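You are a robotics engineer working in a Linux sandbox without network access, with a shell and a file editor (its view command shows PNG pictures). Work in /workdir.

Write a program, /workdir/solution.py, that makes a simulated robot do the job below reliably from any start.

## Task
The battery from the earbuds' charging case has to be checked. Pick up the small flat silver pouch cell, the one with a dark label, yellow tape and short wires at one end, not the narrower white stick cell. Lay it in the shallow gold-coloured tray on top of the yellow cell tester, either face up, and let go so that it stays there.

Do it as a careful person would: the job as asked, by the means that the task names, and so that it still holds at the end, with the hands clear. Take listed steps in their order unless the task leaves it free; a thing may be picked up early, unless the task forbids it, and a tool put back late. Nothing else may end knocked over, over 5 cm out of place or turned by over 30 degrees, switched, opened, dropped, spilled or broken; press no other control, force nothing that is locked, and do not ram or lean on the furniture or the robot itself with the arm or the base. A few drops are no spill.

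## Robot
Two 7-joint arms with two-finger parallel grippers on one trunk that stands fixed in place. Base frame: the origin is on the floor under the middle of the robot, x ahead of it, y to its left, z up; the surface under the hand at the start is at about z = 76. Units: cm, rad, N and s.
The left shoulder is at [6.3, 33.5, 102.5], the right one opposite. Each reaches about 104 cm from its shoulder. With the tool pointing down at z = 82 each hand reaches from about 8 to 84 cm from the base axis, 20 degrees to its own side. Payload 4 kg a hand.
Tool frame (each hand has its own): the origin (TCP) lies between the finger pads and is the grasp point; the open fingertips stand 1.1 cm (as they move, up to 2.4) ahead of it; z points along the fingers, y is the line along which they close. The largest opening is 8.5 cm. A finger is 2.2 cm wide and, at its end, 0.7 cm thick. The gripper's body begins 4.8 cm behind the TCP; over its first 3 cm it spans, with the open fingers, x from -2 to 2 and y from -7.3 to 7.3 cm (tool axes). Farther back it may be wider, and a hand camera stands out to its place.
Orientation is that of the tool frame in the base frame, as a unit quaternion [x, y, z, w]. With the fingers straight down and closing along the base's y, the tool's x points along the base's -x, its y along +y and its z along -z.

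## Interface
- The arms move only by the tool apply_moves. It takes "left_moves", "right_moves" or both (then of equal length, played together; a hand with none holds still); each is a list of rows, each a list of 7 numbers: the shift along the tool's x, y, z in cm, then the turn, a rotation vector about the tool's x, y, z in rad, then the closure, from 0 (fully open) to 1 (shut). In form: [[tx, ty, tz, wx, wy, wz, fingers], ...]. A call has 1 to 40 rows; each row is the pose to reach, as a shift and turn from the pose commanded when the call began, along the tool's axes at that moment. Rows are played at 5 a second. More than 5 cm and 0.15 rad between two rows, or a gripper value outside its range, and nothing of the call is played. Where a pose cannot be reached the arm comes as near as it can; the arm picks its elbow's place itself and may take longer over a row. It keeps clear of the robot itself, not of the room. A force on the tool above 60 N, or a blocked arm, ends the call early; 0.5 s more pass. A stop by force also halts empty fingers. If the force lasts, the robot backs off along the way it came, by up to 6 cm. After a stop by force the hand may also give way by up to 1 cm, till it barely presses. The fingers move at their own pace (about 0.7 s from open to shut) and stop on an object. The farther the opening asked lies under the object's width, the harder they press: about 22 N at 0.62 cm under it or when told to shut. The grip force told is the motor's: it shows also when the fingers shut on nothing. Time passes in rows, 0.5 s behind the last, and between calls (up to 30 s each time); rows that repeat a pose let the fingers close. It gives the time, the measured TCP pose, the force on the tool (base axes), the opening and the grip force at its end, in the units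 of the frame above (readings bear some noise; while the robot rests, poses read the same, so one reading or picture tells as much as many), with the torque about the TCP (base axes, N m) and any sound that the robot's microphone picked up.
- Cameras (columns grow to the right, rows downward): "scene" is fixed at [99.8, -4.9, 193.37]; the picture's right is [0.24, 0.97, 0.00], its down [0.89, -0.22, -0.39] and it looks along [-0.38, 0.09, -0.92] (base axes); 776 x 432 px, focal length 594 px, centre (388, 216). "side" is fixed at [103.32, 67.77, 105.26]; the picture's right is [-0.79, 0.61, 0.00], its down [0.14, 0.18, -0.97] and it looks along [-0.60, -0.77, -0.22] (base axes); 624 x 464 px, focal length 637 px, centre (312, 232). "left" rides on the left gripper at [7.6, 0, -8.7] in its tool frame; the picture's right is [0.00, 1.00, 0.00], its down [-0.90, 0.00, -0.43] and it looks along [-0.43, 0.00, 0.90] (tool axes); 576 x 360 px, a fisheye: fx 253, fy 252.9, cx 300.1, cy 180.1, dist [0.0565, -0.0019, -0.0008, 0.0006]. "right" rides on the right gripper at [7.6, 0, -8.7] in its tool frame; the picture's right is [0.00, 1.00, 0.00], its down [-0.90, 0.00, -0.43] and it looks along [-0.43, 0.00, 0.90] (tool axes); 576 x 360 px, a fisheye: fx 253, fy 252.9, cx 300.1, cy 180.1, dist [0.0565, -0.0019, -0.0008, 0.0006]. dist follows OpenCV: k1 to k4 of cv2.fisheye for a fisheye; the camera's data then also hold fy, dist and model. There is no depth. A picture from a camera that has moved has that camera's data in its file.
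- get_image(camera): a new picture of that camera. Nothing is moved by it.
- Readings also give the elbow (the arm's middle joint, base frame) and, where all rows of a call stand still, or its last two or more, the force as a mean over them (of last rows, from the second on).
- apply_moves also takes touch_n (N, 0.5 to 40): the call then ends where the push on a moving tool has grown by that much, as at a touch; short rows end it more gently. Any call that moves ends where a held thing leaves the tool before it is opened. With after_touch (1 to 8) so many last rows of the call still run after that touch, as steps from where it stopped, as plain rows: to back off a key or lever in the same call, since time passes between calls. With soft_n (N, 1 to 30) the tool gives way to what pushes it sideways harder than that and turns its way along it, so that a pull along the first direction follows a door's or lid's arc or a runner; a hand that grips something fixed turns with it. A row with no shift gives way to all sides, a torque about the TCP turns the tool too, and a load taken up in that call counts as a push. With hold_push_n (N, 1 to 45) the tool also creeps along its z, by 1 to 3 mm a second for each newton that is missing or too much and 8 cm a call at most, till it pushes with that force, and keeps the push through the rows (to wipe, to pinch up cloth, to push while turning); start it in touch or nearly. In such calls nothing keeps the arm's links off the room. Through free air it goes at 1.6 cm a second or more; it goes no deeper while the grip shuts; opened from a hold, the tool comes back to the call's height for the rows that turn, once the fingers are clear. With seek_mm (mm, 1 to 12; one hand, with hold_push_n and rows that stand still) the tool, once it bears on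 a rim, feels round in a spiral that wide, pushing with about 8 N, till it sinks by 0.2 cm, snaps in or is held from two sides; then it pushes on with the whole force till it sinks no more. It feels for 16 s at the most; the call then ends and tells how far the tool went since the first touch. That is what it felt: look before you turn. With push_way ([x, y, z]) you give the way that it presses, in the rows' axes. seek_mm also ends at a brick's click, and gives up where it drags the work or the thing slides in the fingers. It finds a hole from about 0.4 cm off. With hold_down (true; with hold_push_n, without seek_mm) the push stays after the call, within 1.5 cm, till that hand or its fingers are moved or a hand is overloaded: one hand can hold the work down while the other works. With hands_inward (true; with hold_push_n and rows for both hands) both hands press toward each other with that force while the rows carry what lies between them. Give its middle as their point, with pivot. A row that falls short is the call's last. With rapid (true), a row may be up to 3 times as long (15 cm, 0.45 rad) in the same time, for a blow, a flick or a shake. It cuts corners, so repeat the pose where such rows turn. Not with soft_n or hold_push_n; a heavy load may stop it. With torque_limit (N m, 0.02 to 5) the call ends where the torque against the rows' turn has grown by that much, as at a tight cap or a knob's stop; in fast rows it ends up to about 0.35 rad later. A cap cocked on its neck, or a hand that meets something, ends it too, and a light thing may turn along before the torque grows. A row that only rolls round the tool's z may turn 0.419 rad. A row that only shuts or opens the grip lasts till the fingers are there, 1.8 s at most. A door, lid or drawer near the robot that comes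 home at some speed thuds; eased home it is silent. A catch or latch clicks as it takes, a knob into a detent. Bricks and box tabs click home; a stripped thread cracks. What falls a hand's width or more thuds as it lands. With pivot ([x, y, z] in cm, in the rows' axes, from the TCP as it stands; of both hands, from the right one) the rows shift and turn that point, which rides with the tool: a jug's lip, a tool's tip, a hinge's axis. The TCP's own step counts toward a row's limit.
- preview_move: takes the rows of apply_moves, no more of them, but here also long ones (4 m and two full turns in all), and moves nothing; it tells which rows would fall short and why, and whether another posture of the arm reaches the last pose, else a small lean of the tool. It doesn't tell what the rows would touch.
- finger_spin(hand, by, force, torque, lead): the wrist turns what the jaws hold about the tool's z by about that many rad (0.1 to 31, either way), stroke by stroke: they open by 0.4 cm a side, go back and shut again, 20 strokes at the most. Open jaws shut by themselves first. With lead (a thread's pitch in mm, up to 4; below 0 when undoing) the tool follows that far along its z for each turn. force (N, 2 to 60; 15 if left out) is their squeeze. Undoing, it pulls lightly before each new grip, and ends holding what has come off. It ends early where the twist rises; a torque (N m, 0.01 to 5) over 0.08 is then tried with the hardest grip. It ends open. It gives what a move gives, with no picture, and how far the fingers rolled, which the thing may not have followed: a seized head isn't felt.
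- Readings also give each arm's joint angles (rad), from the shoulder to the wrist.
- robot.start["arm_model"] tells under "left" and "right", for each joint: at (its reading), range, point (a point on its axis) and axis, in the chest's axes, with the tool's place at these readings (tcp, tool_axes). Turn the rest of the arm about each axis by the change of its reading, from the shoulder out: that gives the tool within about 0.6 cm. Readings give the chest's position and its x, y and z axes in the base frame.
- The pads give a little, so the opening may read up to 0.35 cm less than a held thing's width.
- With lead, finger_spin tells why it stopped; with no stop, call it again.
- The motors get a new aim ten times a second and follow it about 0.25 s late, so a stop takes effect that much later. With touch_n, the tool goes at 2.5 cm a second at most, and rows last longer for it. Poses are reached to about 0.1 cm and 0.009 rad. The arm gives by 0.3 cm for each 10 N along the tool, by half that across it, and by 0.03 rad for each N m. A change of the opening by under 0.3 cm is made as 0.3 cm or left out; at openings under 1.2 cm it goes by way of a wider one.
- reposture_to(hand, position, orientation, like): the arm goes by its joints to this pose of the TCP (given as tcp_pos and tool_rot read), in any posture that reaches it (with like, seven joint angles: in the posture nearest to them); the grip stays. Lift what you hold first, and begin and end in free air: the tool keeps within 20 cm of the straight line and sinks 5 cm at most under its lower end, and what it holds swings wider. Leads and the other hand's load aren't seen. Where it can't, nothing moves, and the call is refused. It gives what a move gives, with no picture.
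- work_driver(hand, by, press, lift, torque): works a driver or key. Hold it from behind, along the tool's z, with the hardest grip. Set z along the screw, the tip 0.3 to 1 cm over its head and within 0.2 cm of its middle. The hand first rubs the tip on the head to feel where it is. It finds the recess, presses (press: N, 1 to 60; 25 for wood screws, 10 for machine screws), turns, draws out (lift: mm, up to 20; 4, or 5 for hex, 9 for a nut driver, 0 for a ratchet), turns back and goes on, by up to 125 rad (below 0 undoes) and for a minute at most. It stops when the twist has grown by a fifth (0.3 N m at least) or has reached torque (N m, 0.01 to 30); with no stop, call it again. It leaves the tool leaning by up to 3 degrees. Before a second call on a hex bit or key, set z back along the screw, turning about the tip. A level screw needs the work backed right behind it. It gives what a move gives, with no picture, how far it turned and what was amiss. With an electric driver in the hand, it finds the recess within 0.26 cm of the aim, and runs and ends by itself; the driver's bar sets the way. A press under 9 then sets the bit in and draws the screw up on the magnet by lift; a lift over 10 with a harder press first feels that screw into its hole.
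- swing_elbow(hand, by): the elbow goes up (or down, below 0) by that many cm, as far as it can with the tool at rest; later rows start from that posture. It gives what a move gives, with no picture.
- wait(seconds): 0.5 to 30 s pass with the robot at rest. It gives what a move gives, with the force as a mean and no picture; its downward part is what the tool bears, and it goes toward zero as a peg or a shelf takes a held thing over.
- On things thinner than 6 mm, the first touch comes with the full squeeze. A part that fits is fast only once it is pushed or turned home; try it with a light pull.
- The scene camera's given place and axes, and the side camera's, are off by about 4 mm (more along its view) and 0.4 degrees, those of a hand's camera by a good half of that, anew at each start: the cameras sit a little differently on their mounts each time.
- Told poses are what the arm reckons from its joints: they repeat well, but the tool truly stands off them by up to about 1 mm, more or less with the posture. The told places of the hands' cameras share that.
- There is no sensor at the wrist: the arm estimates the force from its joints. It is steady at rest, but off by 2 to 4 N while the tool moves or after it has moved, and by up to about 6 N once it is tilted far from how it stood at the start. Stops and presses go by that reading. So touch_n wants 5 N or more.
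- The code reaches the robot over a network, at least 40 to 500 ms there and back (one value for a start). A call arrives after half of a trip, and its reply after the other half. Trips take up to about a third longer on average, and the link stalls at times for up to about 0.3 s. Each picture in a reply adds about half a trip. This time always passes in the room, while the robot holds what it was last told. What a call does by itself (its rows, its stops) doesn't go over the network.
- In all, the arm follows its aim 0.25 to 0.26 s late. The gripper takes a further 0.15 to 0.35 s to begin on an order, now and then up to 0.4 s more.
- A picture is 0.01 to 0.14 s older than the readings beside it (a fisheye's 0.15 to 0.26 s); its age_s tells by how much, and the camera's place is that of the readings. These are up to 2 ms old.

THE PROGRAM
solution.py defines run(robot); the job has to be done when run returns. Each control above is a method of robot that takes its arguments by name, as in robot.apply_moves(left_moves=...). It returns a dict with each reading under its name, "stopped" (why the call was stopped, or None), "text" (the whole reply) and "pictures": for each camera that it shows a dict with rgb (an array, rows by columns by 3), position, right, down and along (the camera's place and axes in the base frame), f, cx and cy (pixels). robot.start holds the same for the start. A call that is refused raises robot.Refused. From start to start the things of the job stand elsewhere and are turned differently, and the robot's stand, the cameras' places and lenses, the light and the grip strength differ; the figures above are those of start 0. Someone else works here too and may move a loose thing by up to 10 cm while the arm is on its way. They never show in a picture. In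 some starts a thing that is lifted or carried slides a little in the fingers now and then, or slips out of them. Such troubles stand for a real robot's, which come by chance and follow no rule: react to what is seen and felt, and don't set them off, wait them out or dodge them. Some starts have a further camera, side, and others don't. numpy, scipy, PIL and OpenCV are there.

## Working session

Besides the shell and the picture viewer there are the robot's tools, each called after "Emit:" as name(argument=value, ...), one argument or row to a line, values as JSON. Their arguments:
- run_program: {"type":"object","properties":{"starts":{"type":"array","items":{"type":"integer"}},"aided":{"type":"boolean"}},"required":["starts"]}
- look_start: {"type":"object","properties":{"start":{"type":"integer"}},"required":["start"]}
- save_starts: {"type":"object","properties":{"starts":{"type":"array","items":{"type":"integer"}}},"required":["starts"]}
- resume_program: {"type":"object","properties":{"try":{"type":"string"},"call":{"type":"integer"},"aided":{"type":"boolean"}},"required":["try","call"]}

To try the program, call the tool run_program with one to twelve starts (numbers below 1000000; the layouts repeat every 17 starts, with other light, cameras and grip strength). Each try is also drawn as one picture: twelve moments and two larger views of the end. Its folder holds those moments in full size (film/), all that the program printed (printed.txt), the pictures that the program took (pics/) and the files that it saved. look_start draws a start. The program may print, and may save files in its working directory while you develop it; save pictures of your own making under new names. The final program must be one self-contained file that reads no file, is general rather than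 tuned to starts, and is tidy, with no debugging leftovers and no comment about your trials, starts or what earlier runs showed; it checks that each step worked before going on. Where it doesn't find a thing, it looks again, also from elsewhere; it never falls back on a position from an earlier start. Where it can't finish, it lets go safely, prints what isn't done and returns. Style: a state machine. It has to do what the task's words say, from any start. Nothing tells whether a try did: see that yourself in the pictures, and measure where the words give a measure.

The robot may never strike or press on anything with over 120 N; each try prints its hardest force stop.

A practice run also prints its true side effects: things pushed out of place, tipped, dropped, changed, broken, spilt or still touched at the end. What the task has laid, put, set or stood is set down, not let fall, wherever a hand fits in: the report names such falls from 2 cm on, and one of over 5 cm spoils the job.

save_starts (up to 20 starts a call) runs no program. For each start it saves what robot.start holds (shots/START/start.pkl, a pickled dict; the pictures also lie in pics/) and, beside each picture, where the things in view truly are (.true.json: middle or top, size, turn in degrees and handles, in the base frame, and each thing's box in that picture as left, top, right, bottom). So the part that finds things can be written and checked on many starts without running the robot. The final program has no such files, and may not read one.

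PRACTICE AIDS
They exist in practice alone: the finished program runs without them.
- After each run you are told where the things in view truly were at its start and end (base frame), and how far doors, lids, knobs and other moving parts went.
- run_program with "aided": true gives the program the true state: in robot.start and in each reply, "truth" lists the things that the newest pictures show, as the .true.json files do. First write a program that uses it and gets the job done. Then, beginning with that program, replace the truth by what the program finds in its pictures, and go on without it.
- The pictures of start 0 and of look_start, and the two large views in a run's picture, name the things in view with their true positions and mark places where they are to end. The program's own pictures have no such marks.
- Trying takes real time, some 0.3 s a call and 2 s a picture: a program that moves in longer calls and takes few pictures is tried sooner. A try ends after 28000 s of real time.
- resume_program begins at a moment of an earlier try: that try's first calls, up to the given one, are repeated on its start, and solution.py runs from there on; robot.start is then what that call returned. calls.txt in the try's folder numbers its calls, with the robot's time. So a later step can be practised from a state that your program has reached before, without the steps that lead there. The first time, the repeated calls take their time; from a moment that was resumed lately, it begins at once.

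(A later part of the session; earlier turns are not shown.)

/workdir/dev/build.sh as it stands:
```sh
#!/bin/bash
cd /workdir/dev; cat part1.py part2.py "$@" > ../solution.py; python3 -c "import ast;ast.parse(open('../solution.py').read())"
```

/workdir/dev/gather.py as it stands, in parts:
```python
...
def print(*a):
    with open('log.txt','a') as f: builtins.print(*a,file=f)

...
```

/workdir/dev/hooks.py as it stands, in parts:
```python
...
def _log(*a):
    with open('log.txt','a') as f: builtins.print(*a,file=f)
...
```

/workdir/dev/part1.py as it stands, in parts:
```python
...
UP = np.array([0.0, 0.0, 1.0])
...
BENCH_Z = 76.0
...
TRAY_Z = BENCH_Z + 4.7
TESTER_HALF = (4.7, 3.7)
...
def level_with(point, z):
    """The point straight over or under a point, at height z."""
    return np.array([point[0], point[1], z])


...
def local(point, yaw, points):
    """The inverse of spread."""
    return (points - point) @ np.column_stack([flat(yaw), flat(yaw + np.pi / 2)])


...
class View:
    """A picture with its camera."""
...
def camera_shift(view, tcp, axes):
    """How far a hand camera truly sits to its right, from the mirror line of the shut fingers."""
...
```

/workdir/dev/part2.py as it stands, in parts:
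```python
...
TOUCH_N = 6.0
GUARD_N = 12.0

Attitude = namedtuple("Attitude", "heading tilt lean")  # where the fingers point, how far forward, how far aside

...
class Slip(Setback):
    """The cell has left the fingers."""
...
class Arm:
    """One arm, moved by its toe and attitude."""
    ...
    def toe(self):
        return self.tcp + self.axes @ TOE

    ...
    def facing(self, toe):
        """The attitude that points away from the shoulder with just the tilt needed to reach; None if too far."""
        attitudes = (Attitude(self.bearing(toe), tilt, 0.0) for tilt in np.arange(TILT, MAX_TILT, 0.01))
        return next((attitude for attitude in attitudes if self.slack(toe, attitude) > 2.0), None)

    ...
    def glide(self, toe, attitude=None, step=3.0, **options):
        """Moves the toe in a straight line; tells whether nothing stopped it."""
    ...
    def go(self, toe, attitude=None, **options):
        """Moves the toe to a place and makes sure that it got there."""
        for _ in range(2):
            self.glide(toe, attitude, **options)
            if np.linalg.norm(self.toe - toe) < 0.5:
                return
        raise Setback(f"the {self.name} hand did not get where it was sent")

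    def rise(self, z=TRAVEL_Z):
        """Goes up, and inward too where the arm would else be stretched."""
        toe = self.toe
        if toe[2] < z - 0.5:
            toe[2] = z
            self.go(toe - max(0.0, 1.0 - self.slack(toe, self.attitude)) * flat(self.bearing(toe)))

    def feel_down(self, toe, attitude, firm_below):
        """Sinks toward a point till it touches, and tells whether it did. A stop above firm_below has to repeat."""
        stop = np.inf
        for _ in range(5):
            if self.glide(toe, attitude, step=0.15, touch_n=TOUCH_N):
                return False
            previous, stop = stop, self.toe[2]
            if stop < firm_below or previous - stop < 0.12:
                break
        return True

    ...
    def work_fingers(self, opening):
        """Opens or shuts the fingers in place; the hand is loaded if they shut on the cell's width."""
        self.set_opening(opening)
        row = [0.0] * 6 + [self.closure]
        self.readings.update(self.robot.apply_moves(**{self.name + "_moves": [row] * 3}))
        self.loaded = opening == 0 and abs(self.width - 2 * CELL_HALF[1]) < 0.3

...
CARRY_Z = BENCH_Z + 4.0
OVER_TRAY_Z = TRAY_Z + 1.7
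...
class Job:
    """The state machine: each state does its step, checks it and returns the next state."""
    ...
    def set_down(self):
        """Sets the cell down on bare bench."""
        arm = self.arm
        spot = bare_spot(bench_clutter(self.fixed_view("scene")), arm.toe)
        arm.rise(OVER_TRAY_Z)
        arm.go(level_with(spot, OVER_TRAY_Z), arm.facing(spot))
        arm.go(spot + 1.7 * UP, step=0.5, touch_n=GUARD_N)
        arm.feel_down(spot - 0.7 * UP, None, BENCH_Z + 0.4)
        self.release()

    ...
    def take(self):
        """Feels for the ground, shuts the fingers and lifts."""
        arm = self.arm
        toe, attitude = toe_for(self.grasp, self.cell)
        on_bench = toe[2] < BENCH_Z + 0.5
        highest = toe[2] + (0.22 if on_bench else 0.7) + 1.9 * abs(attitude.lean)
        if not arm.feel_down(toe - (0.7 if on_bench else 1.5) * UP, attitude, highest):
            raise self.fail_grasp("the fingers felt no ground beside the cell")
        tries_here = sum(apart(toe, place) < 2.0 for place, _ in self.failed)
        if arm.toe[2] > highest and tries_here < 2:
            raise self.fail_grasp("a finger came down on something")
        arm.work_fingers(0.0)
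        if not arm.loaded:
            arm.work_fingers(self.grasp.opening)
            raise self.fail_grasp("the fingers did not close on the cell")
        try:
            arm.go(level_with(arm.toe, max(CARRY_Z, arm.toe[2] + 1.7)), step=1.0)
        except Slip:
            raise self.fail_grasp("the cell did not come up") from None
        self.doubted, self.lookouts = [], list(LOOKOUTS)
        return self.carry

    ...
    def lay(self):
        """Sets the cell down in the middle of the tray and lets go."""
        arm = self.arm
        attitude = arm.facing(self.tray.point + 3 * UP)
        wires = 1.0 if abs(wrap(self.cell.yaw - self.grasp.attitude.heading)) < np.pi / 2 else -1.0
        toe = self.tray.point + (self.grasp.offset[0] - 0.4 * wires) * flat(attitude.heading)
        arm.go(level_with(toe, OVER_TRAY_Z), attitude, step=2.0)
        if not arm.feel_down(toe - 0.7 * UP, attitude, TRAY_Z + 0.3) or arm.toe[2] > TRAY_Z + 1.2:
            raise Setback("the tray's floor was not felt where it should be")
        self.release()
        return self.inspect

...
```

```bash
cd /workdir/runs; for s in 38; do echo == $s; sed -n '/^approach/,$p' 007_start$s/log.txt | cut -c1-190 | grep -v "^     see"; done; echo == 40; sed -n '/^aim/,/^inspect/p' 007_start40/log.txt | cut -c1-230; echo == 48;  sed -n '/^plan/,/^carry/p' 007_start48/log.txt | cut -c1-230 | head -32
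```

```text
== 38
approach t 21.9 cell ([70.34, 21.14, 76.65], -122, 0.87) tray  
     mv left 12 [70.23 20.9  76.09] err [0.04 0.02 0.69] [58. 25.  0.] w 2.4 stopped in row 11 (left hand): the force on the tool changed by as much as was asked; the commanded pose now l [-
     mv left 4 [70.24 20.96 79.97] err [-0.05  0.09 -0.03] [58. 25. -0.] w 1.6  [-2.2, -1.8, 0.2]
take t 28.2 cell ([70.34, 21.14, 76.65], -122, 0.87) tray  
     mv left 14 [59.76 15.51 80.05] err [ 0.08 -0.07  0.05] [-32.  26.  -0.] w 0.0 stopped in row 14 (left hand): the held thing left the tool; the commanded pose is now the measured one [0.
   EXC Slip('the cell slipped out of the fingers')
carry t 32.0 cell ([70.34, 21.14, 76.65], -122, 0.87) tray ([76.11, -12.79, 80.7], 90, 0.51) 
find_dropped t 32.0 cell ([59.76, 15.51, 76.65], -122, 0.87) tray  
     mv left 3 [59.73 15.49 88.04] err [-0.02 -0.02  0.04] [-33.  26.  -0.] w 0.0  [-0.4, -1.2, 0.8]
     mv left 3 [55.   17.09 87.99] err [-0.01 -0.01 -0.01] [-18.  25.   0.] w 0.0  [-0.5, 0.6, 0.2]
inspect t 34.9 cell ([61.69, 14.73, 76.51], 48, 0.98) tray  
plan t 34.9 cell ([61.67, 14.74, 76.65], 48, 0.98) tray  ('left', array([48., 25.,  0.]), array([-0.3,  0. ]), 2.4, np.float64(0.24))
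     mv left 10 [61.44 14.56 82.54] err [-0.03  0.04 -0.06] [48. 25.  0.] w 2.4  [-1.7, -0.4, 1.0]
     mv left 11 [61.39 14.53 77.12] err [ 0.02 -0.02  0.02] [49. 25.  0.] w 2.4  [-2.7, -1.3, 0.7]
approach t 41.0 cell ([61.59, 14.79, 76.65], 49, 0.95) tray  
     mv left 12 [61.39 14.53 75.97] err [-0.   -0.03  0.57] [49. 25.  0.] w 2.4 stopped in row 12 (left hand): the force on the tool changed by as much as was asked; the commanded pose now l
     mv left 5 [61.42 14.6  79.99] err [ 0.02  0.08 -0.01] [49. 25.  0.] w 1.6  [-0.7, -0.8, -0.1]
take t 47.5 cell ([61.59, 14.79, 76.65], 49, 0.95) tray  
     mv left 13 [58.47 10.54 80.  ] err [0.05 0.04 0.  ] [-33.  26.   0.] w 1.6  [-1.3, 0.0, 0.8]
     mv left 5 [58.43 -3.9  80.  ] err [ 0.01 -0.04  0.  ] [-33.  26.   0.] w 1.6  [-0.8, 0.4, 0.6]
     mv left 3 [65.67 -5.92 79.93] err [ 0.   -0.   -0.07] [-33.  26.  -1.] w 1.6  [-0.7, 0.2, 0.7]
carry t 54.1 cell ([61.59, 14.79, 76.65], 49, 0.95) tray ([76.11, -12.79, 80.7], 90, 0.51) 
     mv left 1 [65.6  -5.96 82.46] err [-0.07 -0.04  0.06] [-33.  26.  -1.] w 1.6  [-0.7, -0.2, 1.1]
     mv left 2 [69.   -8.09 82.35] err [-0.01  0.03 -0.05] [-33.  26.  -0.] w 0.0 stopped in row 2 (left hand): the held thing left the tool; the commanded pose is now the measured one [1.0,
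   EXC Slip('the cell slipped out of the fingers')
aim t 56.0 cell ([61.59, 14.79, 76.65], 49, 0.95) tray ([76.11, -12.79, 80.7], 90, 0.51) 
find_dropped t 56.0 cell ([69.0, -8.09, 76.65], 49, 0.95) tray  
     mv left 2 [68.93 -8.07 87.95] err [-0.07  0.01 -0.05] [-33.  26.   0.] w 0.0  [0.2, -0.8, -1.3]
     mv left 2 [64.91 -5.46 88.01] err [ 0.09 -0.12  0.01] [-33.  25.  -0.] w 0.0  [-1.4, -0.4, 1.6]
inspect t 58.8 cell ([72.32, -5.59, 75.83], -73, 0.82) tray  
     mv left 2 [67.98 -2.95 88.07] err [-0.03  0.1   0.07] [-30.  25.   0.] w 0.0  [-0.4, 0.5, 1.1]
inspect t 61.3 cell ([72.29, -5.62, 76.02], -74, 0.84) tray  
plan t 61.3 cell ([72.24, -5.6, 76.65], -74, 0.84) tray  ('left', array([-74.,  25.,   0.]), array([-0.3,  0. ]), 2.4, np.float64(0.24))
     mv left 7 [72.19 -5.34 82.6 ] err [ 0.03 -0.03 -0.  ] [-74.  25.   0.] w 2.4  [-0.4, -0.2, 1.6]
     mv left 12 [72.18 -5.47 77.09] err [ 0.   -0.02 -0.01] [-73.  25.  -0.] w 2.4  [-0.6, 1.2, 1.1]
approach t 68.2 cell ([72.15, -5.67, 76.65], -73, 0.68) tray  
     mv left 12 [72.01 -5.41 75.95] err [-0.05 -0.03  0.55] [-73.  25.  -0.] w 2.4 stopped in row 12 (left hand): the force on the tool changed by as much as was asked; the commanded pose no
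     mv left 5 [72.01 -5.35 79.95] err [-0.01  0.08 -0.05] [-73.  25.  -0.] w 1.6  [-0.2, 0.4, 0.2]
take t 75.9 cell ([72.15, -5.67, 76.65], -73, 0.68) tray  
carry t 75.9 cell ([72.15, -5.67, 76.65], -73, 0.68) tray ([76.11, -12.79, 80.7], 90, 0.51) 
     mv left 1 [72.08 -5.36 82.41] err [ 0.07 -0.01  0.01] [-73.  25.  -0.] w 1.6  [0.2, 0.3, 1.4]
     mv left 6 [69.01 -8.09 82.42] err [0.   0.03 0.02] [-33.  26.   0.] w 1.6  [-1.3, -0.5, 1.0]
aim t 79.0 cell ([72.15, -5.67, 76.65], -73, 0.68) tray ([76.61, -13.1, 80.7], 90, 0.49) 
     mv left 5 [ 75.93 -12.76  82.31] err [-0.09 -0.04 -0.09] [-33.  27.  -0.] w 1.6  [0.2, 1.0, 1.6]
     mv left 16 [ 76.07 -12.71  80.95] err [0.05 0.01 0.95] [-33.  27.   0.] w 1.6 stopped in row 15 (left hand): the force on the tool changed by as much as was asked; the commanded pose no
     mv left 3 [ 76.03 -12.77  83.96] err [-0.04 -0.05  0.01] [-33.  27.   0.] w 2.56  [1.5, -1.1, 0.8]
lay t 87.8 cell ([76.07, -12.71, 81.5], -73, 0.68) tray  
     mv left 2 [ 76.01 -12.8   88.  ] err [-0.02 -0.03  0.  ] [-33.  27.   0.] w 2.56  [-0.5, -0.2, 0.9]
     mv left 2 [71.92 -9.94 90.44] err [ 0.02  0.02 -0.06] [-33.  25.  -0.] w 0.0  [-0.5, -0.2, 0.9]
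inspect t 90.3 cell ([76.27, -12.8, 81.5], -33, 0.78) tray  
plan t 90.3 cell ([76.27, -12.8, 81.5], -33, 0.78) tray  ('left', array([-74.,  25.,   0.]), array([-0.3,  0. ]), 2.4, np.float64(0.24))
     mv left 3 [66.91 -6.63 93.46] err [0.01 0.01 0.02] [-33.  25.   0.] w 0.0  [-0.3, 0.4, 2.4]
     mv left 4 [58.53 -1.12 97.41] err [-0.02  0.04 -0.03] [-33.  25.   0.] w 0.0  [0.3, -0.7, 2.2]
withdraw t 94.6 cell ([76.2, -12.74, 81.5], -33, 0.88) tray  
== 40
aim t 35.5 cell ([72.78, 18.42, 76.65], -31, 0.7) tray ([76.72, -13.05, 80.7], 90, 0.42) 
     mv left 5 [ 76.1  -12.69  82.43] err [-0.03 -0.02  0.03] [-34.  27.   0.] w 1.6  [-0.9, 0.7, 1.6]
     mv left 17 [ 76.26 -12.7   80.67] err [ 0.12 -0.03  0.67] [-33.  27.   0.] w 1.6  [-2.0, 1.2, 6.0]
   EXC Setback("the tray's floor was not felt where it should be")
lay t 41.7 cell ([72.78, 18.42, 76.65], -31, 0.7) tray  
     mv left 1 [ 76.19 -12.72  81.55] err [-0.07 -0.03 -0.62] [-33.  27.  -0.] w 1.6  [0.5, 1.5, -0.2]
recover t 43.3 cell ([72.78, 18.42, 76.65], -31, 0.7) tray  
     mv left 1 [ 76.18 -12.6   82.31] err [-0.01  0.12 -0.09] [-33.  27.  -0.] w 1.6  [0.1, 0.9, -1.2]
     mv left 3 [69.62 -8.39 82.41] err [-0.   -0.01  0.01] [-33.  27.  -0.] w 1.6  [0.7, -0.2, 0.4]
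aim t 46.2 cell ([72.78, 18.42, 76.65], -31, 0.7) tray ([76.67, -13.14, 80.7], 90, 0.51) 
     mv left 4 [ 76.09 -12.82  82.29] err [ 0.01 -0.07 -0.11] [-33.  27.   0.] w 1.6  [-0.2, 1.3, -2.6]
     mv left 16 [ 76.1  -12.75  80.7 ] err [0.02 0.01 0.7 ] [-34.  27.   0.] w 1.6 stopped in row 14 (left hand): the force on the tool changed by as much as was asked; the commanded pose now l [1.4, 0.6, 0.1]
     mv left 3 [ 76.06 -12.72  83.64] err [-0.04  0.03 -0.06] [-34.  27.   0.] w 2.59  [1.0, 0.4, -1.0]
lay t 54.5 cell ([76.1, -12.75, 81.25], -31, 0.7) tray  
     mv left 2 [ 76.04 -12.73  88.08] err [-0.02 -0.01  0.08] [-34.  27.   0.] w 2.59  [1.0, -2.1, -1.7]
     mv left 2 [ 71.92 -10.02  90.24] err [-0.01 -0.03 -0.01] [-33.  25.   0.] w 0.0  [0.7, 0.0, 0.2]
     see [([76.3, -12.91, 81.35], -34, 0.8), ([76.31, -12.91, 81.32], -34, 0.8)]
inspect t 56.6 cell ([76.3, -12.91, 81.35], -34, 0.8) tray  
== 48
plan t 16.6 cell ([72.92, 19.59, 76.65], 105, 0.85) tray  ('left', array([-75.,  25.,   0.]), array([-0.3,  0. ]), 2.4, np.float64(-0.3))
     mv left 10 [72.75 19.84 82.72] err [-0.09 -0.04  0.12] [-75.  25.   0.] w 2.39  [-2.2, 1.6, -1.9]
     see [([72.87, 19.43, 76.27], 105, 0.86)]
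     mv left 12 [72.9  19.74 77.01] err [ 0.11  0.02 -0.09] [-75.  25.   0.] w 2.39  [-0.7, 1.6, 1.2]
     see [([72.82, 19.35, 76.52], 104, 0.74)]
approach t 23.6 cell ([72.82, 19.35, 76.65], 104, 0.74) tray  
     mv left 11 [72.86 19.64 76.05] err [0.11 0.01 0.65] [-75.  25.   0.] w 2.44  [-2.2, 1.4, 6.3]
   EXC Setback('the fingers felt no ground beside the cell')
take t 26.9 cell ([72.82, 19.35, 76.65], 104, 0.74) tray  
     mv left 1 [72.73 19.69 76.92] err [-0.13  0.04 -0.63] [-75.  25.   0.] w 2.39  [-1.4, 1.9, -3.3]
recover t 27.8 cell ([72.82, 19.35, 76.65], 104, 0.74) tray  
     mv left 4 [72.79 19.62 88.07] err [ 0.06 -0.07  0.07] [-75.  25.   0.] w 2.39  [0.6, 0.8, -0.7]
     mv left 10 [67.92 20.48 87.94] err [-0.01  0.1  -0.06] [-12.  25.  -0.] w 0.0  [-2.1, 2.2, -1.5]
     see [([72.97, 19.64, 76.43], 105, 0.86), ([72.97, 19.65, 76.5], 105, 0.86)]
inspect t 32.2 cell ([72.97, 19.64, 76.43], 105, 0.86) tray  
plan t 32.2 cell ([72.96, 19.65, 76.65], 105, 0.86) tray  ('left', array([-75.,  25.,   0.]), array([-0.7,  0. ]), 2.4, np.float64(-0.3))
     mv left 10 [72.78 20.3  82.65] err [-0.01 -0.03  0.05] [-75.  25.   0.] w 2.39  [-0.9, -0.2, -2.3]
     see [([72.86, 19.37, 76.46], 105, 0.86)]
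     mv left 12 [72.69 20.06 77.08] err [ 0.01  0.01 -0.02] [-75.  24.   0.] w 2.39  [0.0, 3.0, -0.4]
     see [([72.81, 19.33, 76.54], 105, 0.74)]
approach t 39.2 cell ([72.81, 19.33, 76.65], 105, 0.74) tray  
     mv left 12 [72.73 20.08 76.08] err [0.1  0.07 0.68] [-75.  25.  -0.] w 2.39 stopped in row 12 (left hand): the force on the tool changed by as much as was asked; the commanded pose now l [0.3, 1.9, 0.3]
     mv left 4 [72.67 19.97 79.94] err [-0.03 -0.11 -0.06] [-75.  25.  -0.] w 1.6  [-0.8, 2.2, -3.4]
take t 46.1 cell ([72.81, 19.33, 76.65], 105, 0.74) tray  
     mv left 7 [60.03 14.7  80.08] err [0.06 0.12 0.08] [-34.  28.  -0.] w 1.6  [-0.3, 1.5, -0.2]
     mv left 7 [59.95 -4.33 79.87] err [-0.02 -0.07 -0.13] [-34.  28.   0.] w 1.6  [-0.7, 2.3, -0.5]
     mv left 3 [65.89 -6.92 79.91] err [-0.08  0.04 -0.09] [-34.  28.  -0.] w 1.6  [-1.3, 1.9, -1.5]
carry t 52.0 cell ([72.81, 19.33, 76.65], 105, 0.74) tray ([76.35, -13.93, 80.7], 89, 0.63) 
plan t 65.7 cell ([77.16, -13.34, 81.37], 147, 0.81) tray  ('left', array([-75.,  25.,   0.]), array([-0.7,  0. ]), 2.4, np.float64(-0.3))
     mv left 3 [67.38 -6.96 93.01] err [-0.03 -0.03 -0.15] [-33.  25.  -0.] w 0.0  [-0.8, 1.4, -1.8]
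     see [([77.15, -13.32, 81.45], 146, 0.77)]
     mv left 4 [59.1  -1.47 97.33] err [ 0.05 -0.02  0.17] [-33.  25.  -0.] w 0.0  [-0.8, 0.9, -2.7]
```

```bash
cd /workdir/runs; for s in 37 38 39 40 41 42 43 44 45 46 47 48; do echo -n "$s: "; grep "force on the tool" 007_start$s/log.txt | sed -E 's/.*mv left ([0-9]+) \[([^]]*)\] err \[([^]]*)\].*row ([0-9]+).*(\[[^]]*\])$/\2 (\4 of \1) \5/' | awk '{printf "%s %s %s %s f=%s | ",$3,$4,$5,$6,$9}'; echo; done
```

```text
37: 76.15 (12 of 12) f=0.4] | 80.74 (17 of 17) f=1.6] | 
38: 76.09 (11 of 12) f=2.9] | 75.97 (12 of 12) f=1.8] | 75.95 (12 of 12) f=1.7] | 80.95 (15 of 16) f=1.9] | 
39: 76.1 (11 of 11) f=1.8] | 80.76 (17 of 17) f=0.8] | 
40: 76.09 (11 of 11) f=1.2] | 80.7 (14 of 16) f=0.1] | 
41: 76.11 (12 of 12) f=1.8] | 80.69 (16 of 16) f=1.7] | 
42: 76.21 (10 of 11) f=2.8] | 80.96 (15 of 16) f=1.6] | 
43: 76.16 (10 of 11) f=0.5] | 80.74 (16 of 16) f=-0.8] | 
44: 76.09 (11 of 12) f=2.8] | 80.64 (17 of 17) f=2.0] | 
45: 76.14 (11 of 12) f=1.0] | 80.74 (16 of 16) f=0.4] | 
46: 76.11 (9 of 11) f=2.2] | 80.7 (16 of 16) f=1.5] | 
47: 76.15 (11 of 12) f=-0.6] | 80.73 (16 of 16) f=-1.1] | 
48: 76.08 (12 of 12) f=0.3] | 80.64 (16 of 16) f=-0.2] | 
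```

```bash
cd /workdir; cat > dev/m.py <<'E'
import sys,glob
from PIL import Image
d,cam=sys.argv[1:3]; idx=[int(x) for x in sys.argv[3:]]
fs=sorted(glob.glob(f'runs/{d}/pics/*_{cam}.png'))[1:]
print([(i,f.split('/')[-1][:3]) for i,f in enumerate(fs)])
if idx: fs=[fs[i] for i in idx]
W,H=Image.open(fs[0]).size
n=min(len(fs),9); c=3 if n>4 else 2
im=Image.new('RGB',(W*c,H*((n+c-1)//c)))
for i,f in enumerate(fs[:9]): im.paste(Image.open(f),((i%c)*W,(i//c)*H))
im.save('/tmp/m.png')
E
python3 dev/m.py 007_start38 left 4 6 8 10 11 12
```

```text
[(0, '007'), (1, '012'), (2, '015'), (3, '017'), (4, '027'), (5, '029'), (6, '032'), (7, '047'), (8, '049'), (9, '052'), (10, '054'), (11, '062'), (12, '071'), (13, '073')]
```

View /tmp/m.png

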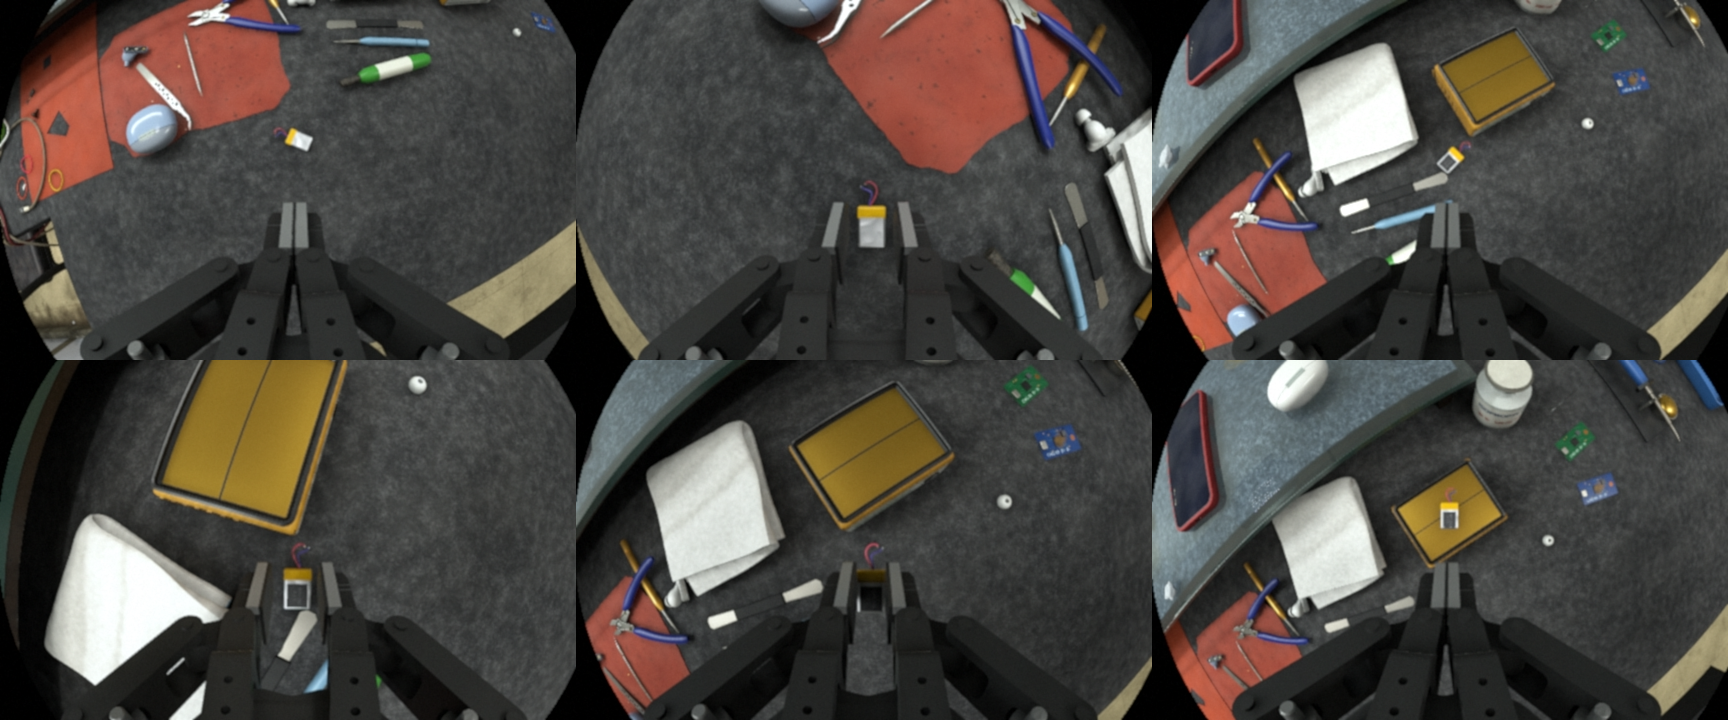

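```bash
cd /workdir/dev; python3 - <<'E'
s=open('part2.py').read()
def rep(a,b):
    global s
    assert s.count(a)==1,(s.count(a),a)
    s=s.replace(a,b)
rep('''    def feel_down(self, toe, attitude, firm_below):
        """Sinks toward a point till it touches, and tells whether it did. A stop above firm_below has to repeat."""
        stop = np.inf
        for _ in range(5):
            if self.glide(toe, attitude, step=0.15, touch_n=TOUCH_N):
                return False
            previous, stop = stop, self.toe[2]
            if stop < firm_below or previous - stop < 0.12:
''','''    def feel_down(self, ground, attitude=None):
        """Sinks onto the ground expected at a point, and tells whether it touched. An early stop has to repeat."""
        stop = np.inf
        for _ in range(5):
            if self.glide(ground - FEEL_DEPTH * UP, attitude, step=0.15, touch_n=TOUCH_N):
                return False
            previous, stop = stop, self.toe[2]
            if stop < ground[2] + 0.25 or previous - stop < 0.12:
''')
rep("GUARD_N = 12.0\n","GUARD_N = 12.0\nFEEL_DEPTH = 1.6    # the arm gives way by a good part of this before a touch is felt\n")
rep("arm.feel_down(spot - 0.7 * UP, None, BENCH_Z + 0.4)","arm.feel_down(spot)")
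rep("arm.feel_down(toe - (0.7 if on_bench else 1.5) * UP, attitude, highest)","arm.feel_down(toe, attitude)")
rep("arm.feel_down(toe - 0.7 * UP, attitude, TRAY_Z + 0.3)","arm.feel_down(toe, attitude)")
open('part2.py','w').write(s)
E
cat > inject_drop.py <<'E'

# ======== practice-only: drops from the hand at random places
MAX_STATES=400
_DROPS=6
def _truth(job):
    r=job.robot.get_image(camera='scene'); 
    t=[x for x in r.get('truth',{}).get('things',[]) if x['name']=='pouch cell'] if isinstance(r.get('truth'),dict) else [x for x in r.get('truth',[]) if x['name']=='pouch cell']
    return [(x['centre'],x['yaw'],x['tilt'],x['foot_top_z']) for x in t]
_carry0=Job.carry; _n=[0]; _rng=[None]
def _carry(self):
    if _n[0]>=_DROPS: return _carry0(self)
    if _rng[0] is None: _rng[0]=np.random.default_rng(int(abs(self.robot.start['left_tcp_pos'][0])*1000)+_SEED)
    g=_rng[0]; _n[0]+=1; arm=self.arm
    p=self.tray.point+[g.uniform(*_DX),g.uniform(*_DY),0]
    over=(np.abs(local(self.tray.point,self.tray.yaw,p))<np.add(TESTER_HALF,4)).all()
    arm.rise(OVER_TRAY_Z+2)
    a=arm.facing(p+3*UP)
    arm.go(level_with(p,OVER_TRAY_Z+2),a)
    a=a._replace(heading=a.heading+g.uniform(-.8,.8),lean=g.uniform(*_LEAN)*g.choice([-1,1]))
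    arm.glide(level_with(p,OVER_TRAY_Z if over else CARRY_Z+0.5),a)
    arm.work_fingers(3.0); arm.work_fingers(0.0)
    arm.glide(arm.toe+1*UP,arm.facing(p+3*UP))
    _log('DROP',_n[0],p.round(1),np.degrees(a).round())
    _pending.append(1)
    raise Slip('injected')
Job.carry=_carry
_pending=[]
_look0=Arm.look
def _look(self):
    r=self.robot.get_image(camera=self.name)
    if _pending:
        tr=r.get('truth',[]); tr=tr.get('things',[]) if isinstance(tr,dict) else tr
        t=[(x['centre'],x['yaw'],x['tilt'],x['foot_top_z']) for x in tr if x['name']=='pouch cell']
        if t: _log('TRUTH',t); _pending.clear()
    picture=r['pictures'][self.name]
    if self.camera_shift is None and self.width < 0.1:
        self.camera_shift = camera_shift(View(picture), self.tcp, self.axes)
    return View(picture, self.camera_shift or 0.0)
Arm.look=_look
_print0=print
def print(*a):
    _log('PRINT',*a)
    if not a[0].startswith('Setback'): _print0(*a)
E
cat > cfg.py <<'E'

_SEED=0; _DX=(-22,-14); _DY=(0,20); _LEAN=(0.6,0.95)
E
./build.sh hooks.py inject_drop.py cfg.py
```

```text
(no output)
```

Emit:
run_program(
  starts=[1,2,3,4],
  aided=true,
)

```text
start 1: the program ran to its end; ended at 202 s after 129 calls; force stops 0; side effects: none; picture: runs/008_start1/film.png
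truly, at the start (base frame, cm): pouch cell middle [71.8, 19.2, 76.4], turned -164.0 degrees; cell tester tray top [76.5, -13.0, 80.7], turned -90.0 degrees; blue charging case lid middle [66.4, 29.3, 77.4], turned to -0.0 degrees (shut 0.0, open 105.0); earbud charging case middle [68.8, 29.4, 77.4], turned 93.0 degrees; silicone ear tip middle [68.0, -21.0, 76.3], turned -98.0 degrees; tweezer leaf middle [72.8, 27.7, 76.5], turned to 3.0 degrees (shut 0.0, open 3.0); cell test button middle [73.0, -15.9, 78.4], slid to -0.0 (shut 0.0, open 0.2); tweezers middle [72.0, 27.5, 76.2], turned -152.0 degrees; steel prying pick middle [74.5, 23.2, 76.3], turned 1.0 degrees; charging circuit board middle [69.5, -30.5, 76.2], turned -104.0 degrees; torn rubber mat middle [74.8, 24.7, 76.1], turned -90.0 degrees; cell tester middle [76.5, -13.0, 78.6], turned -90.0 degrees; cleaning brush middle [66.0, 3.1, 76.7], turned -88.0 degrees; rubber band middle [68.9, 47.0, 76.4]; pliers handle middle [76.5, 15.6, 76.5], turned to -0.0 degrees (shut 0.0, open 25.0); rubber band middle [68.2, 48.5, 76.3]
truly, at the end (base frame, cm): pouch cell middle [76.4, -12.9, 81.0], turned 147.0 degrees; cell tester tray top [76.5, -13.0, 80.7], turned -90.0 degrees; cleaning brush middle [66.0, 3.1, 76.7], turned -88.0 degrees; precision screwdriver middle [69.6, 1.9, 76.4], turned 76.0 degrees; metal spudger middle [72.2, 1.4, 76.2], turned -102.0 degrees; cell tester middle [76.5, -13.0, 78.6], turned -90.0 degrees; white earbud middle [78.2, 8.6, 76.7], turned 162.0 degrees; silicone ear tip middle [68.0, -21.0, 76.3], turned -98.0 degrees; silicone ear tip middle [77.6, 10.1, 76.5], turned 162.0 degrees; cleaning cloth middle [81.9, 0.4, 77.2], its own corners [[78.3, 6.9, 76.3],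 [77.8, 6.4, 76.9], [76.1, 5.9, 77.2], [78.3, 7.0, 78.0]], 28% lying open; pliers handle middle [76.5, 15.6, 76.5], turned to -0.0 degrees (shut 0.0, open 25.0); nipper pliers middle [80.7, 15.8, 76.8], turned -101.0 degrees; precision screwdriver middle [80.7, 12.5, 76.4], turned -171.0 degrees; white charging case lid middle [92.4, -8.4, 86.3], turned to -0.0 degrees (shut 0.0, open 105.0); steel prying pick middle [74.5, 23.2, 76.3], turned 1.0 degrees; cotton wad middle [87.6, 19.5, 85.4]
truly, parts that move: blue charging case lid turns from 0 (shut) to 105 (open) degrees: -0 at the start, -0 to -0 on the way, -0 at the end; tweezer leaf turns from 0 (shut) to 3 (open) degrees: 3 at the start, 3 to 3 on the way, 3 at the end; cell test button slides from 0 (shut) to 2 (open) mm: -0 at the start, -0 to -0 on the way, -0 at the end; pliers handle turns from 0 (shut) to 25 (open) degrees: -0 at the start, -0 to -0 on the way, -0 at the end; white charging case lid turns from 0 (shut) to 105 (open) degrees: -0 at the start, -0 to -0 on the way, -0 at the end
Done: the pouch cell lies in the tester's tray.

start 2: the program ran to its end; ended at 198 s after 127 calls; force stops 0; side effects: none; picture: runs/008_start2/film.png
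truly, at the start (base frame, cm): pouch cell middle [68.8, 20.8, 76.4], turned 153.0 degrees; cell tester tray top [76.5, -13.0, 80.7], turned -90.0 degrees; blue charging case lid middle [66.4, 29.3, 77.4], turned to -0.0 degrees (shut 0.0, open 105.0); earbud charging case middle [68.8, 29.4, 77.4], turned 93.0 degrees; silicone ear tip middle [68.0, -21.0, 76.3], turned -98.0 degrees; charging circuit board middle [69.5, -30.5, 76.2], turned -104.0 degrees; tweezer leaf middle [72.8, 27.7, 76.5], turned to 3.0 degrees (shut 0.0, open 3.0); cell test button middle [73.0, -15.9, 78.4], slid to -0.0 (shut 0.0, open 0.2); tweezers middle [72.0, 27.5, 76.2], turned -152.0 degrees; rubber band middle [68.9, 47.0, 76.4]; steel prying pick middle [74.5, 23.2, 76.3], turned 1.0 degrees; torn rubber mat middle [74.8, 24.7, 76.1], turned -90.0 degrees; rubber band middle [68.2, 48.5, 76.3]; charging circuit board middle [76.0, -31.5, 76.2], turned -82.0 degrees; cell tester middle [76.5, -13.0, 78.6], turned -90.0 degrees; earbud circuit board middle [79.1, 29.6, 77.3], turned 75.0 degrees
truly, at the end (base frame, cm): pouch cell middle [76.3, -12.9, 81.0], turned 146.0 degrees; cell tester tray top [76.5, -13.0, 80.7], turned -90.0 degrees; cleaning brush middle [66.0, 3.1, 76.7], turned -88.0 degrees; precision screwdriver middle [69.6, 1.9, 76.4], turned 76.0 degrees; metal spudger middle [72.2, 1.4, 76.2], turned -102.0 degrees; cell test button middle [73.0, -15.9, 78.4], slid to -0.0 (shut 0.0, open 0.2); cell tester middle [76.5, -13.0, 78.6], turned -90.0 degrees; white earbud middle [78.2, 8.6, 76.7], turned 162.0 degrees; silicone ear tip middle [68.0, -21.0, 76.3], turned -98.0 degrees; silicone ear tip middle [77.6, 10.1, 76.5], turned 162.0 degrees; cleaning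 cloth middle [81.9, 0.4, 77.2], its own corners [[78.3, 6.9, 76.3], [77.8, 6.4, 76.9], [76.1, 5.9, 77.2], [78.3, 7.0, 78.0]], 28% lying open; pliers handle middle [76.5, 15.6, 76.5], turned to -0.0 degrees (shut 0.0, open 25.0); nipper pliers middle [80.7, 15.8, 76.8], turned -101.0 degrees; precision screwdriver middle [80.7, 12.5, 76.4], turned -171.0 degrees; white charging case lid middle [92.4, -8.4, 86.3], turned to -0.0 degrees (shut 0.0, open 105.0); steel prying pick middle [74.5, 23.2, 76.3], turned 1.0 degrees
truly, parts that move: blue charging case lid turns from 0 (shut) to 105 (open) degrees: -0 at the start, -0 to -0 on the way, -0 at the end; tweezer leaf turns from 0 (shut) to 3 (open) degrees: 3 at the start, 3 to 3 on the way, 3 at the end; cell test button slides from 0 (shut) to 2 (open) mm: -0 at the start, -0 to -0 on the way, -0 at the end; pliers handle turns from 0 (shut) to 25 (open) degrees: -0 at the start, -0 to -0 on the way, -0 at the end; white charging case lid turns from 0 (shut) to 105 (open) degrees: -0 at the start, -0 to -0 on the way, -0 at the end
Done: the pouch cell lies in the tester's tray.

start 3: the program ran to its end; ended at 192 s after 130 calls; force stops 0; side effects: none; picture: runs/008_start3/film.png
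truly, at the start (base frame, cm): pouch cell middle [70.5, 24.0, 76.4], turned -73.0 degrees; cell tester tray top [76.5, -8.0, 80.7], turned -90.0 degrees; silicone ear tip middle [68.0, -16.0, 76.3], turned -98.0 degrees; blue charging case lid middle [66.4, 34.3, 77.4], turned to -0.0 degrees (shut 0.0, open 105.0); charging circuit board middle [69.5, -25.5, 76.2], turned -104.0 degrees; earbud charging case middle [68.8, 34.4, 77.4], turned 93.0 degrees; cell tester middle [76.5, -8.0, 78.6], turned -90.0 degrees; cleaning brush middle [66.0, 8.1, 76.7], turned -88.0 degrees; tweezer leaf middle [72.8, 32.7, 76.5], turned to 3.0 degrees (shut 0.0, open 3.0); tweezers middle [72.0, 32.5, 76.2], turned -152.0 degrees; steel prying pick middle [74.5, 28.2, 76.3], turned 1.0 degrees; charging circuit board middle [76.0, -26.5, 76.2], turned -82.0 degrees; torn rubber mat middle [74.8, 29.7, 76.1], turned -90.0 degrees; precision screwdriver middle [69.6, 6.9, 76.4], turned 76.0 degrees; pliers handle middle [76.5, 20.6, 76.5], turned to -0.0 degrees (shut 0.0, open 25.0); metal spudger middle [72.2, 6.4, 76.2], turned -102.0 degrees
truly, at the end (base frame, cm): pouch cell middle [76.9, -8.3, 81.0], turned -30.0 degrees; cell tester tray top [76.5, -8.0, 80.7], turned -90.0 degrees; cleaning brush middle [66.0, 8.1, 76.7], turned -88.0 degrees; precision screwdriver middle [69.6, 6.9, 76.4], turned 76.0 degrees; metal spudger middle [72.2, 6.4, 76.2], turned -102.0 degrees; cell tester middle [76.5, -8.0, 78.6], turned -90.0 degrees; silicone ear tip middle [68.0, -16.0, 76.3], turned -98.0 degrees; white earbud middle [78.2, 13.6, 76.7], turned 162.0 degrees; silicone ear tip middle [77.6, 15.1, 76.5], turned 162.0 degrees; cleaning cloth middle [81.9, 5.4, 77.2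], its own corners [[78.3, 11.9, 76.3], [77.8, 11.4, 76.9], [76.1, 10.9, 77.2], [78.3, 12.0, 78.0]], 28% lying open; pliers handle middle [76.5, 20.6, 76.5], turned to -0.0 degrees (shut 0.0, open 25.0); nipper pliers middle [80.7, 20.8, 76.8], turned -101.0 degrees; precision screwdriver middle [80.7, 17.5, 76.4], turned -171.0 degrees; white charging case lid middle [92.4, -3.4, 86.3], turned to -0.0 degrees (shut 0.0, open 105.0); steel prying pick middle [74.5, 28.2, 76.3], turned 1.0 degrees; charging circuit board middle [69.5, -25.5, 76.2], turned -104.0 degrees
truly, parts that move: blue charging case lid turns from 0 (shut) to 105 (open) degrees: -0 at the start, -0 to -0 on the way, -0 at the end; tweezer leaf turns from 0 (shut) to 3 (open) degrees: 3 at the start, 3 to 3 on the way, 3 at the end; pliers handle turns from 0 (shut) to 25 (open) degrees: -0 at the start, -0 to -0 on the way, -0 at the end; cell test button slides from 0 (shut) to 2 (open) mm: -0 at the start, -0 to -0 on the way, -0 at the end; white charging case lid turns from 0 (shut) to 105 (open) degrees: -0 at the start, -0 to -0 on the way, -0 at the end
Done: the pouch cell lies in the tester's tray.

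start 4: the program ran to its end; ended at 253 s after 134 calls; force stops 0; side effects: none; picture: runs/008_start4/film.png
truly, at the start (base frame, cm): pouch cell middle [70.0, 20.5, 76.4], turned -122.0 degrees; cell tester tray top [76.5, -13.0, 80.7], turned -90.0 degrees; silicone ear tip middle [68.0, -21.0, 76.3], turned -98.0 degrees; charging circuit board middle [69.5, -30.5, 76.2], turned -104.0 degrees; cell test button middle [73.0, -15.9, 78.4], slid to -0.0 (shut 0.0, open 0.2); blue charging case lid middle [66.4, 29.3, 77.4], turned to -0.0 degrees (shut 0.0, open 105.0); charging circuit board middle [76.0, -31.5, 76.2], turned -82.0 degrees; earbud charging case middle [68.8, 29.4, 77.4], turned 93.0 degrees; cell tester middle [76.5, -13.0, 78.6], turned -90.0 degrees; tweezer leaf middle [72.8, 27.7, 76.5], turned to 3.0 degrees (shut 0.0, open 3.0); tweezers middle [72.0, 27.5, 76.2], turned -152.0 degrees; alcohol dispenser middle [84.5, -25.0, 79.9], turned -90.0 degrees; length of solder wire middle [82.1, -35.2, 76.0], turned -80.0 degrees; steel prying pick middle [74.5, 23.2, 76.3], turned 1.0 degrees; torn rubber mat middle [74.8, 24.7, 76.1], turned -90.0 degrees; precision screwdriver middle [69.6, 1.9, 76.4], turned 76.0 degrees
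truly, at the end (base frame, cm): pouch cell middle [76.4, -13.0, 81.0], turned 146.0 degrees; cell tester tray top [76.5, -13.0, 80.7], turned -90.0 degrees; cleaning brush middle [66.0, 3.1, 76.7], turned -88.0 degrees; precision screwdriver middle [69.6, 1.9, 76.4], turned 76.0 degrees; metal spudger middle [72.2, 1.4, 76.2], turned -102.0 degrees; cell tester middle [76.5, -13.0, 78.6], turned -90.0 degrees; white earbud middle [78.2, 8.6, 76.7], turned 162.0 degrees; silicone ear tip middle [68.0, -21.0, 76.3], turned -98.0 degrees; silicone ear tip middle [77.6, 10.1, 76.5], turned 162.0 degrees; cleaning cloth middle [81.9, 0.4, 77.2], its own corners [[78.3, 6.9, 76.3], [77.8, 6.4, 76.9], [76.1, 5.9, 77.2], [78.3, 7.0, 78.0]], 28% lying open; pliers handle middle [76.5, 15.6, 76.5], turned to -0.0 degrees (shut 0.0, open 25.0); nipper pliers middle [80.7, 15.8, 76.8], turned -101.0 degrees; precision screwdriver middle [80.7, 12.5, 76.4], turned -171.0 degrees; white charging case lid middle [92.4, -8.4, 86.3], turned to -0.0 degrees (shut 0.0, open 105.0); steel prying pick middle [74.5, 23.2, 76.3], turned 1.0 degrees; cotton wad middle [87.6, 19.5, 85.4]
truly, parts that move: cell test button slides from 0 (shut) to 2 (open) mm: -0 at the start, -0 to -0 on the way, -0 at the end; blue charging case lid turns from 0 (shut) to 105 (open) degrees: -0 at the start, -0 to -0 on the way, -0 at the end; tweezer leaf turns from 0 (shut) to 3 (open) degrees: 3 at the start, 3 to 3 on the way, 3 at the end; pliers handle turns from 0 (shut) to 25 (open) degrees: -0 at the start, -0 to -0 on the way, -0 at the end; white charging case lid turns from 0 (shut) to 105 (open) degrees: -0 at the start, -0 to -0 on the way, -0 at the end
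Done: the pouch cell lies in the tester's tray.
```

```bash
cd /workdir/runs; for s in 1 2 3 4; do echo == $s; grep -E "^(TRUTH|PRINT)" 008_start$s/log.txt | grep -v injected | cut -c1-100; done
```

```text
== 1
TRUTH [([53.7, -0.5, 76.3], -174.0, 0, [76.0, 76.5])]
TRUTH [([57.7, -9.9, 76.3], 138.0, 0, [76.0, 76.5])]
PRINT Setback: the cell slipped out of the fingers
TRUTH [([56.9, -11.6, 76.3], -162.0, 180, [76.0, 76.5])]
TRUTH [([62.1, -9.2, 76.3], 107.0, 180, [76.0, 76.5])]
TRUTH [([55.6, -11.6, 76.3], 117.0, 180, [76.0, 76.5])]
PRINT Done: the pouch cell lies in the tester's tray.
== 2
TRUTH [([55.4, -2.9, 76.3], -159.0, 0, [76.0, 76.5])]
TRUTH [([58.3, 3.6, 76.3], 141.0, 0, [76.0, 76.5])]
TRUTH [([62.3, 5.3, 76.3], 118.0, 0, [76.0, 76.5])]
TRUTH [([61.1, 1.4, 76.3], 115.0, 0, [76.0, 76.5])]
TRUTH [([59.9, 0.5, 76.3], 131.0, 0, [76.0, 76.5])]
PRINT Setback: the cell slipped out of the fingers
PRINT Done: the pouch cell lies in the tester's tray.
== 3
TRUTH [([56.4, -3.0, 76.3], -44.0, 0, [76.0, 76.5])]
TRUTH [([55.2, -6.3, 76.3], -35.0, 0, [76.0, 76.5])]
TRUTH [([57.5, 2.7, 76.3], -34.0, 0, [76.0, 76.5])]
TRUTH [([59.2, 6.8, 76.3], 18.0, 0, [76.0, 76.5])]
TRUTH [([54.6, -7.0, 76.3], -46.0, 0, [76.0, 76.5])]
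TRUTH [([55.8, -6.1, 76.3], -41.0, 0, [76.0, 76.5])]
PRINT Done: the pouch cell lies in the tester's tray.
== 4
TRUTH [([60.5, -9.9, 76.3], 76.0, 0, [76.0, 76.5])]
TRUTH [([55.2, -9.7, 76.3], 157.0, 0, [76.0, 76.5])]
TRUTH [([56.9, 6.3, 76.3], 110.0, 0, [76.0, 76.5])]
TRUTH [([57.4, -9.9, 76.3], 108.0, 0, [76.0, 76.5])]
TRUTH [([59.5, -9.6, 76.3], -164.0, 0, [76.0, 76.5])]
TRUTH [([56.5, 2.3, 76.3], 153.0, 0, [76.0, 76.5])]
PRINT Done: the pouch cell lies in the tester's tray.
```

```bash
cd /workdir/dev; cat > cfg.py <<'E'

_SEED=0; _DX=(-8,-1); _DY=(-3,7); _LEAN=(0.0,0.3)
E
./build.sh hooks.py inject_drop.py cfg.py
```

```text
(no output)
```

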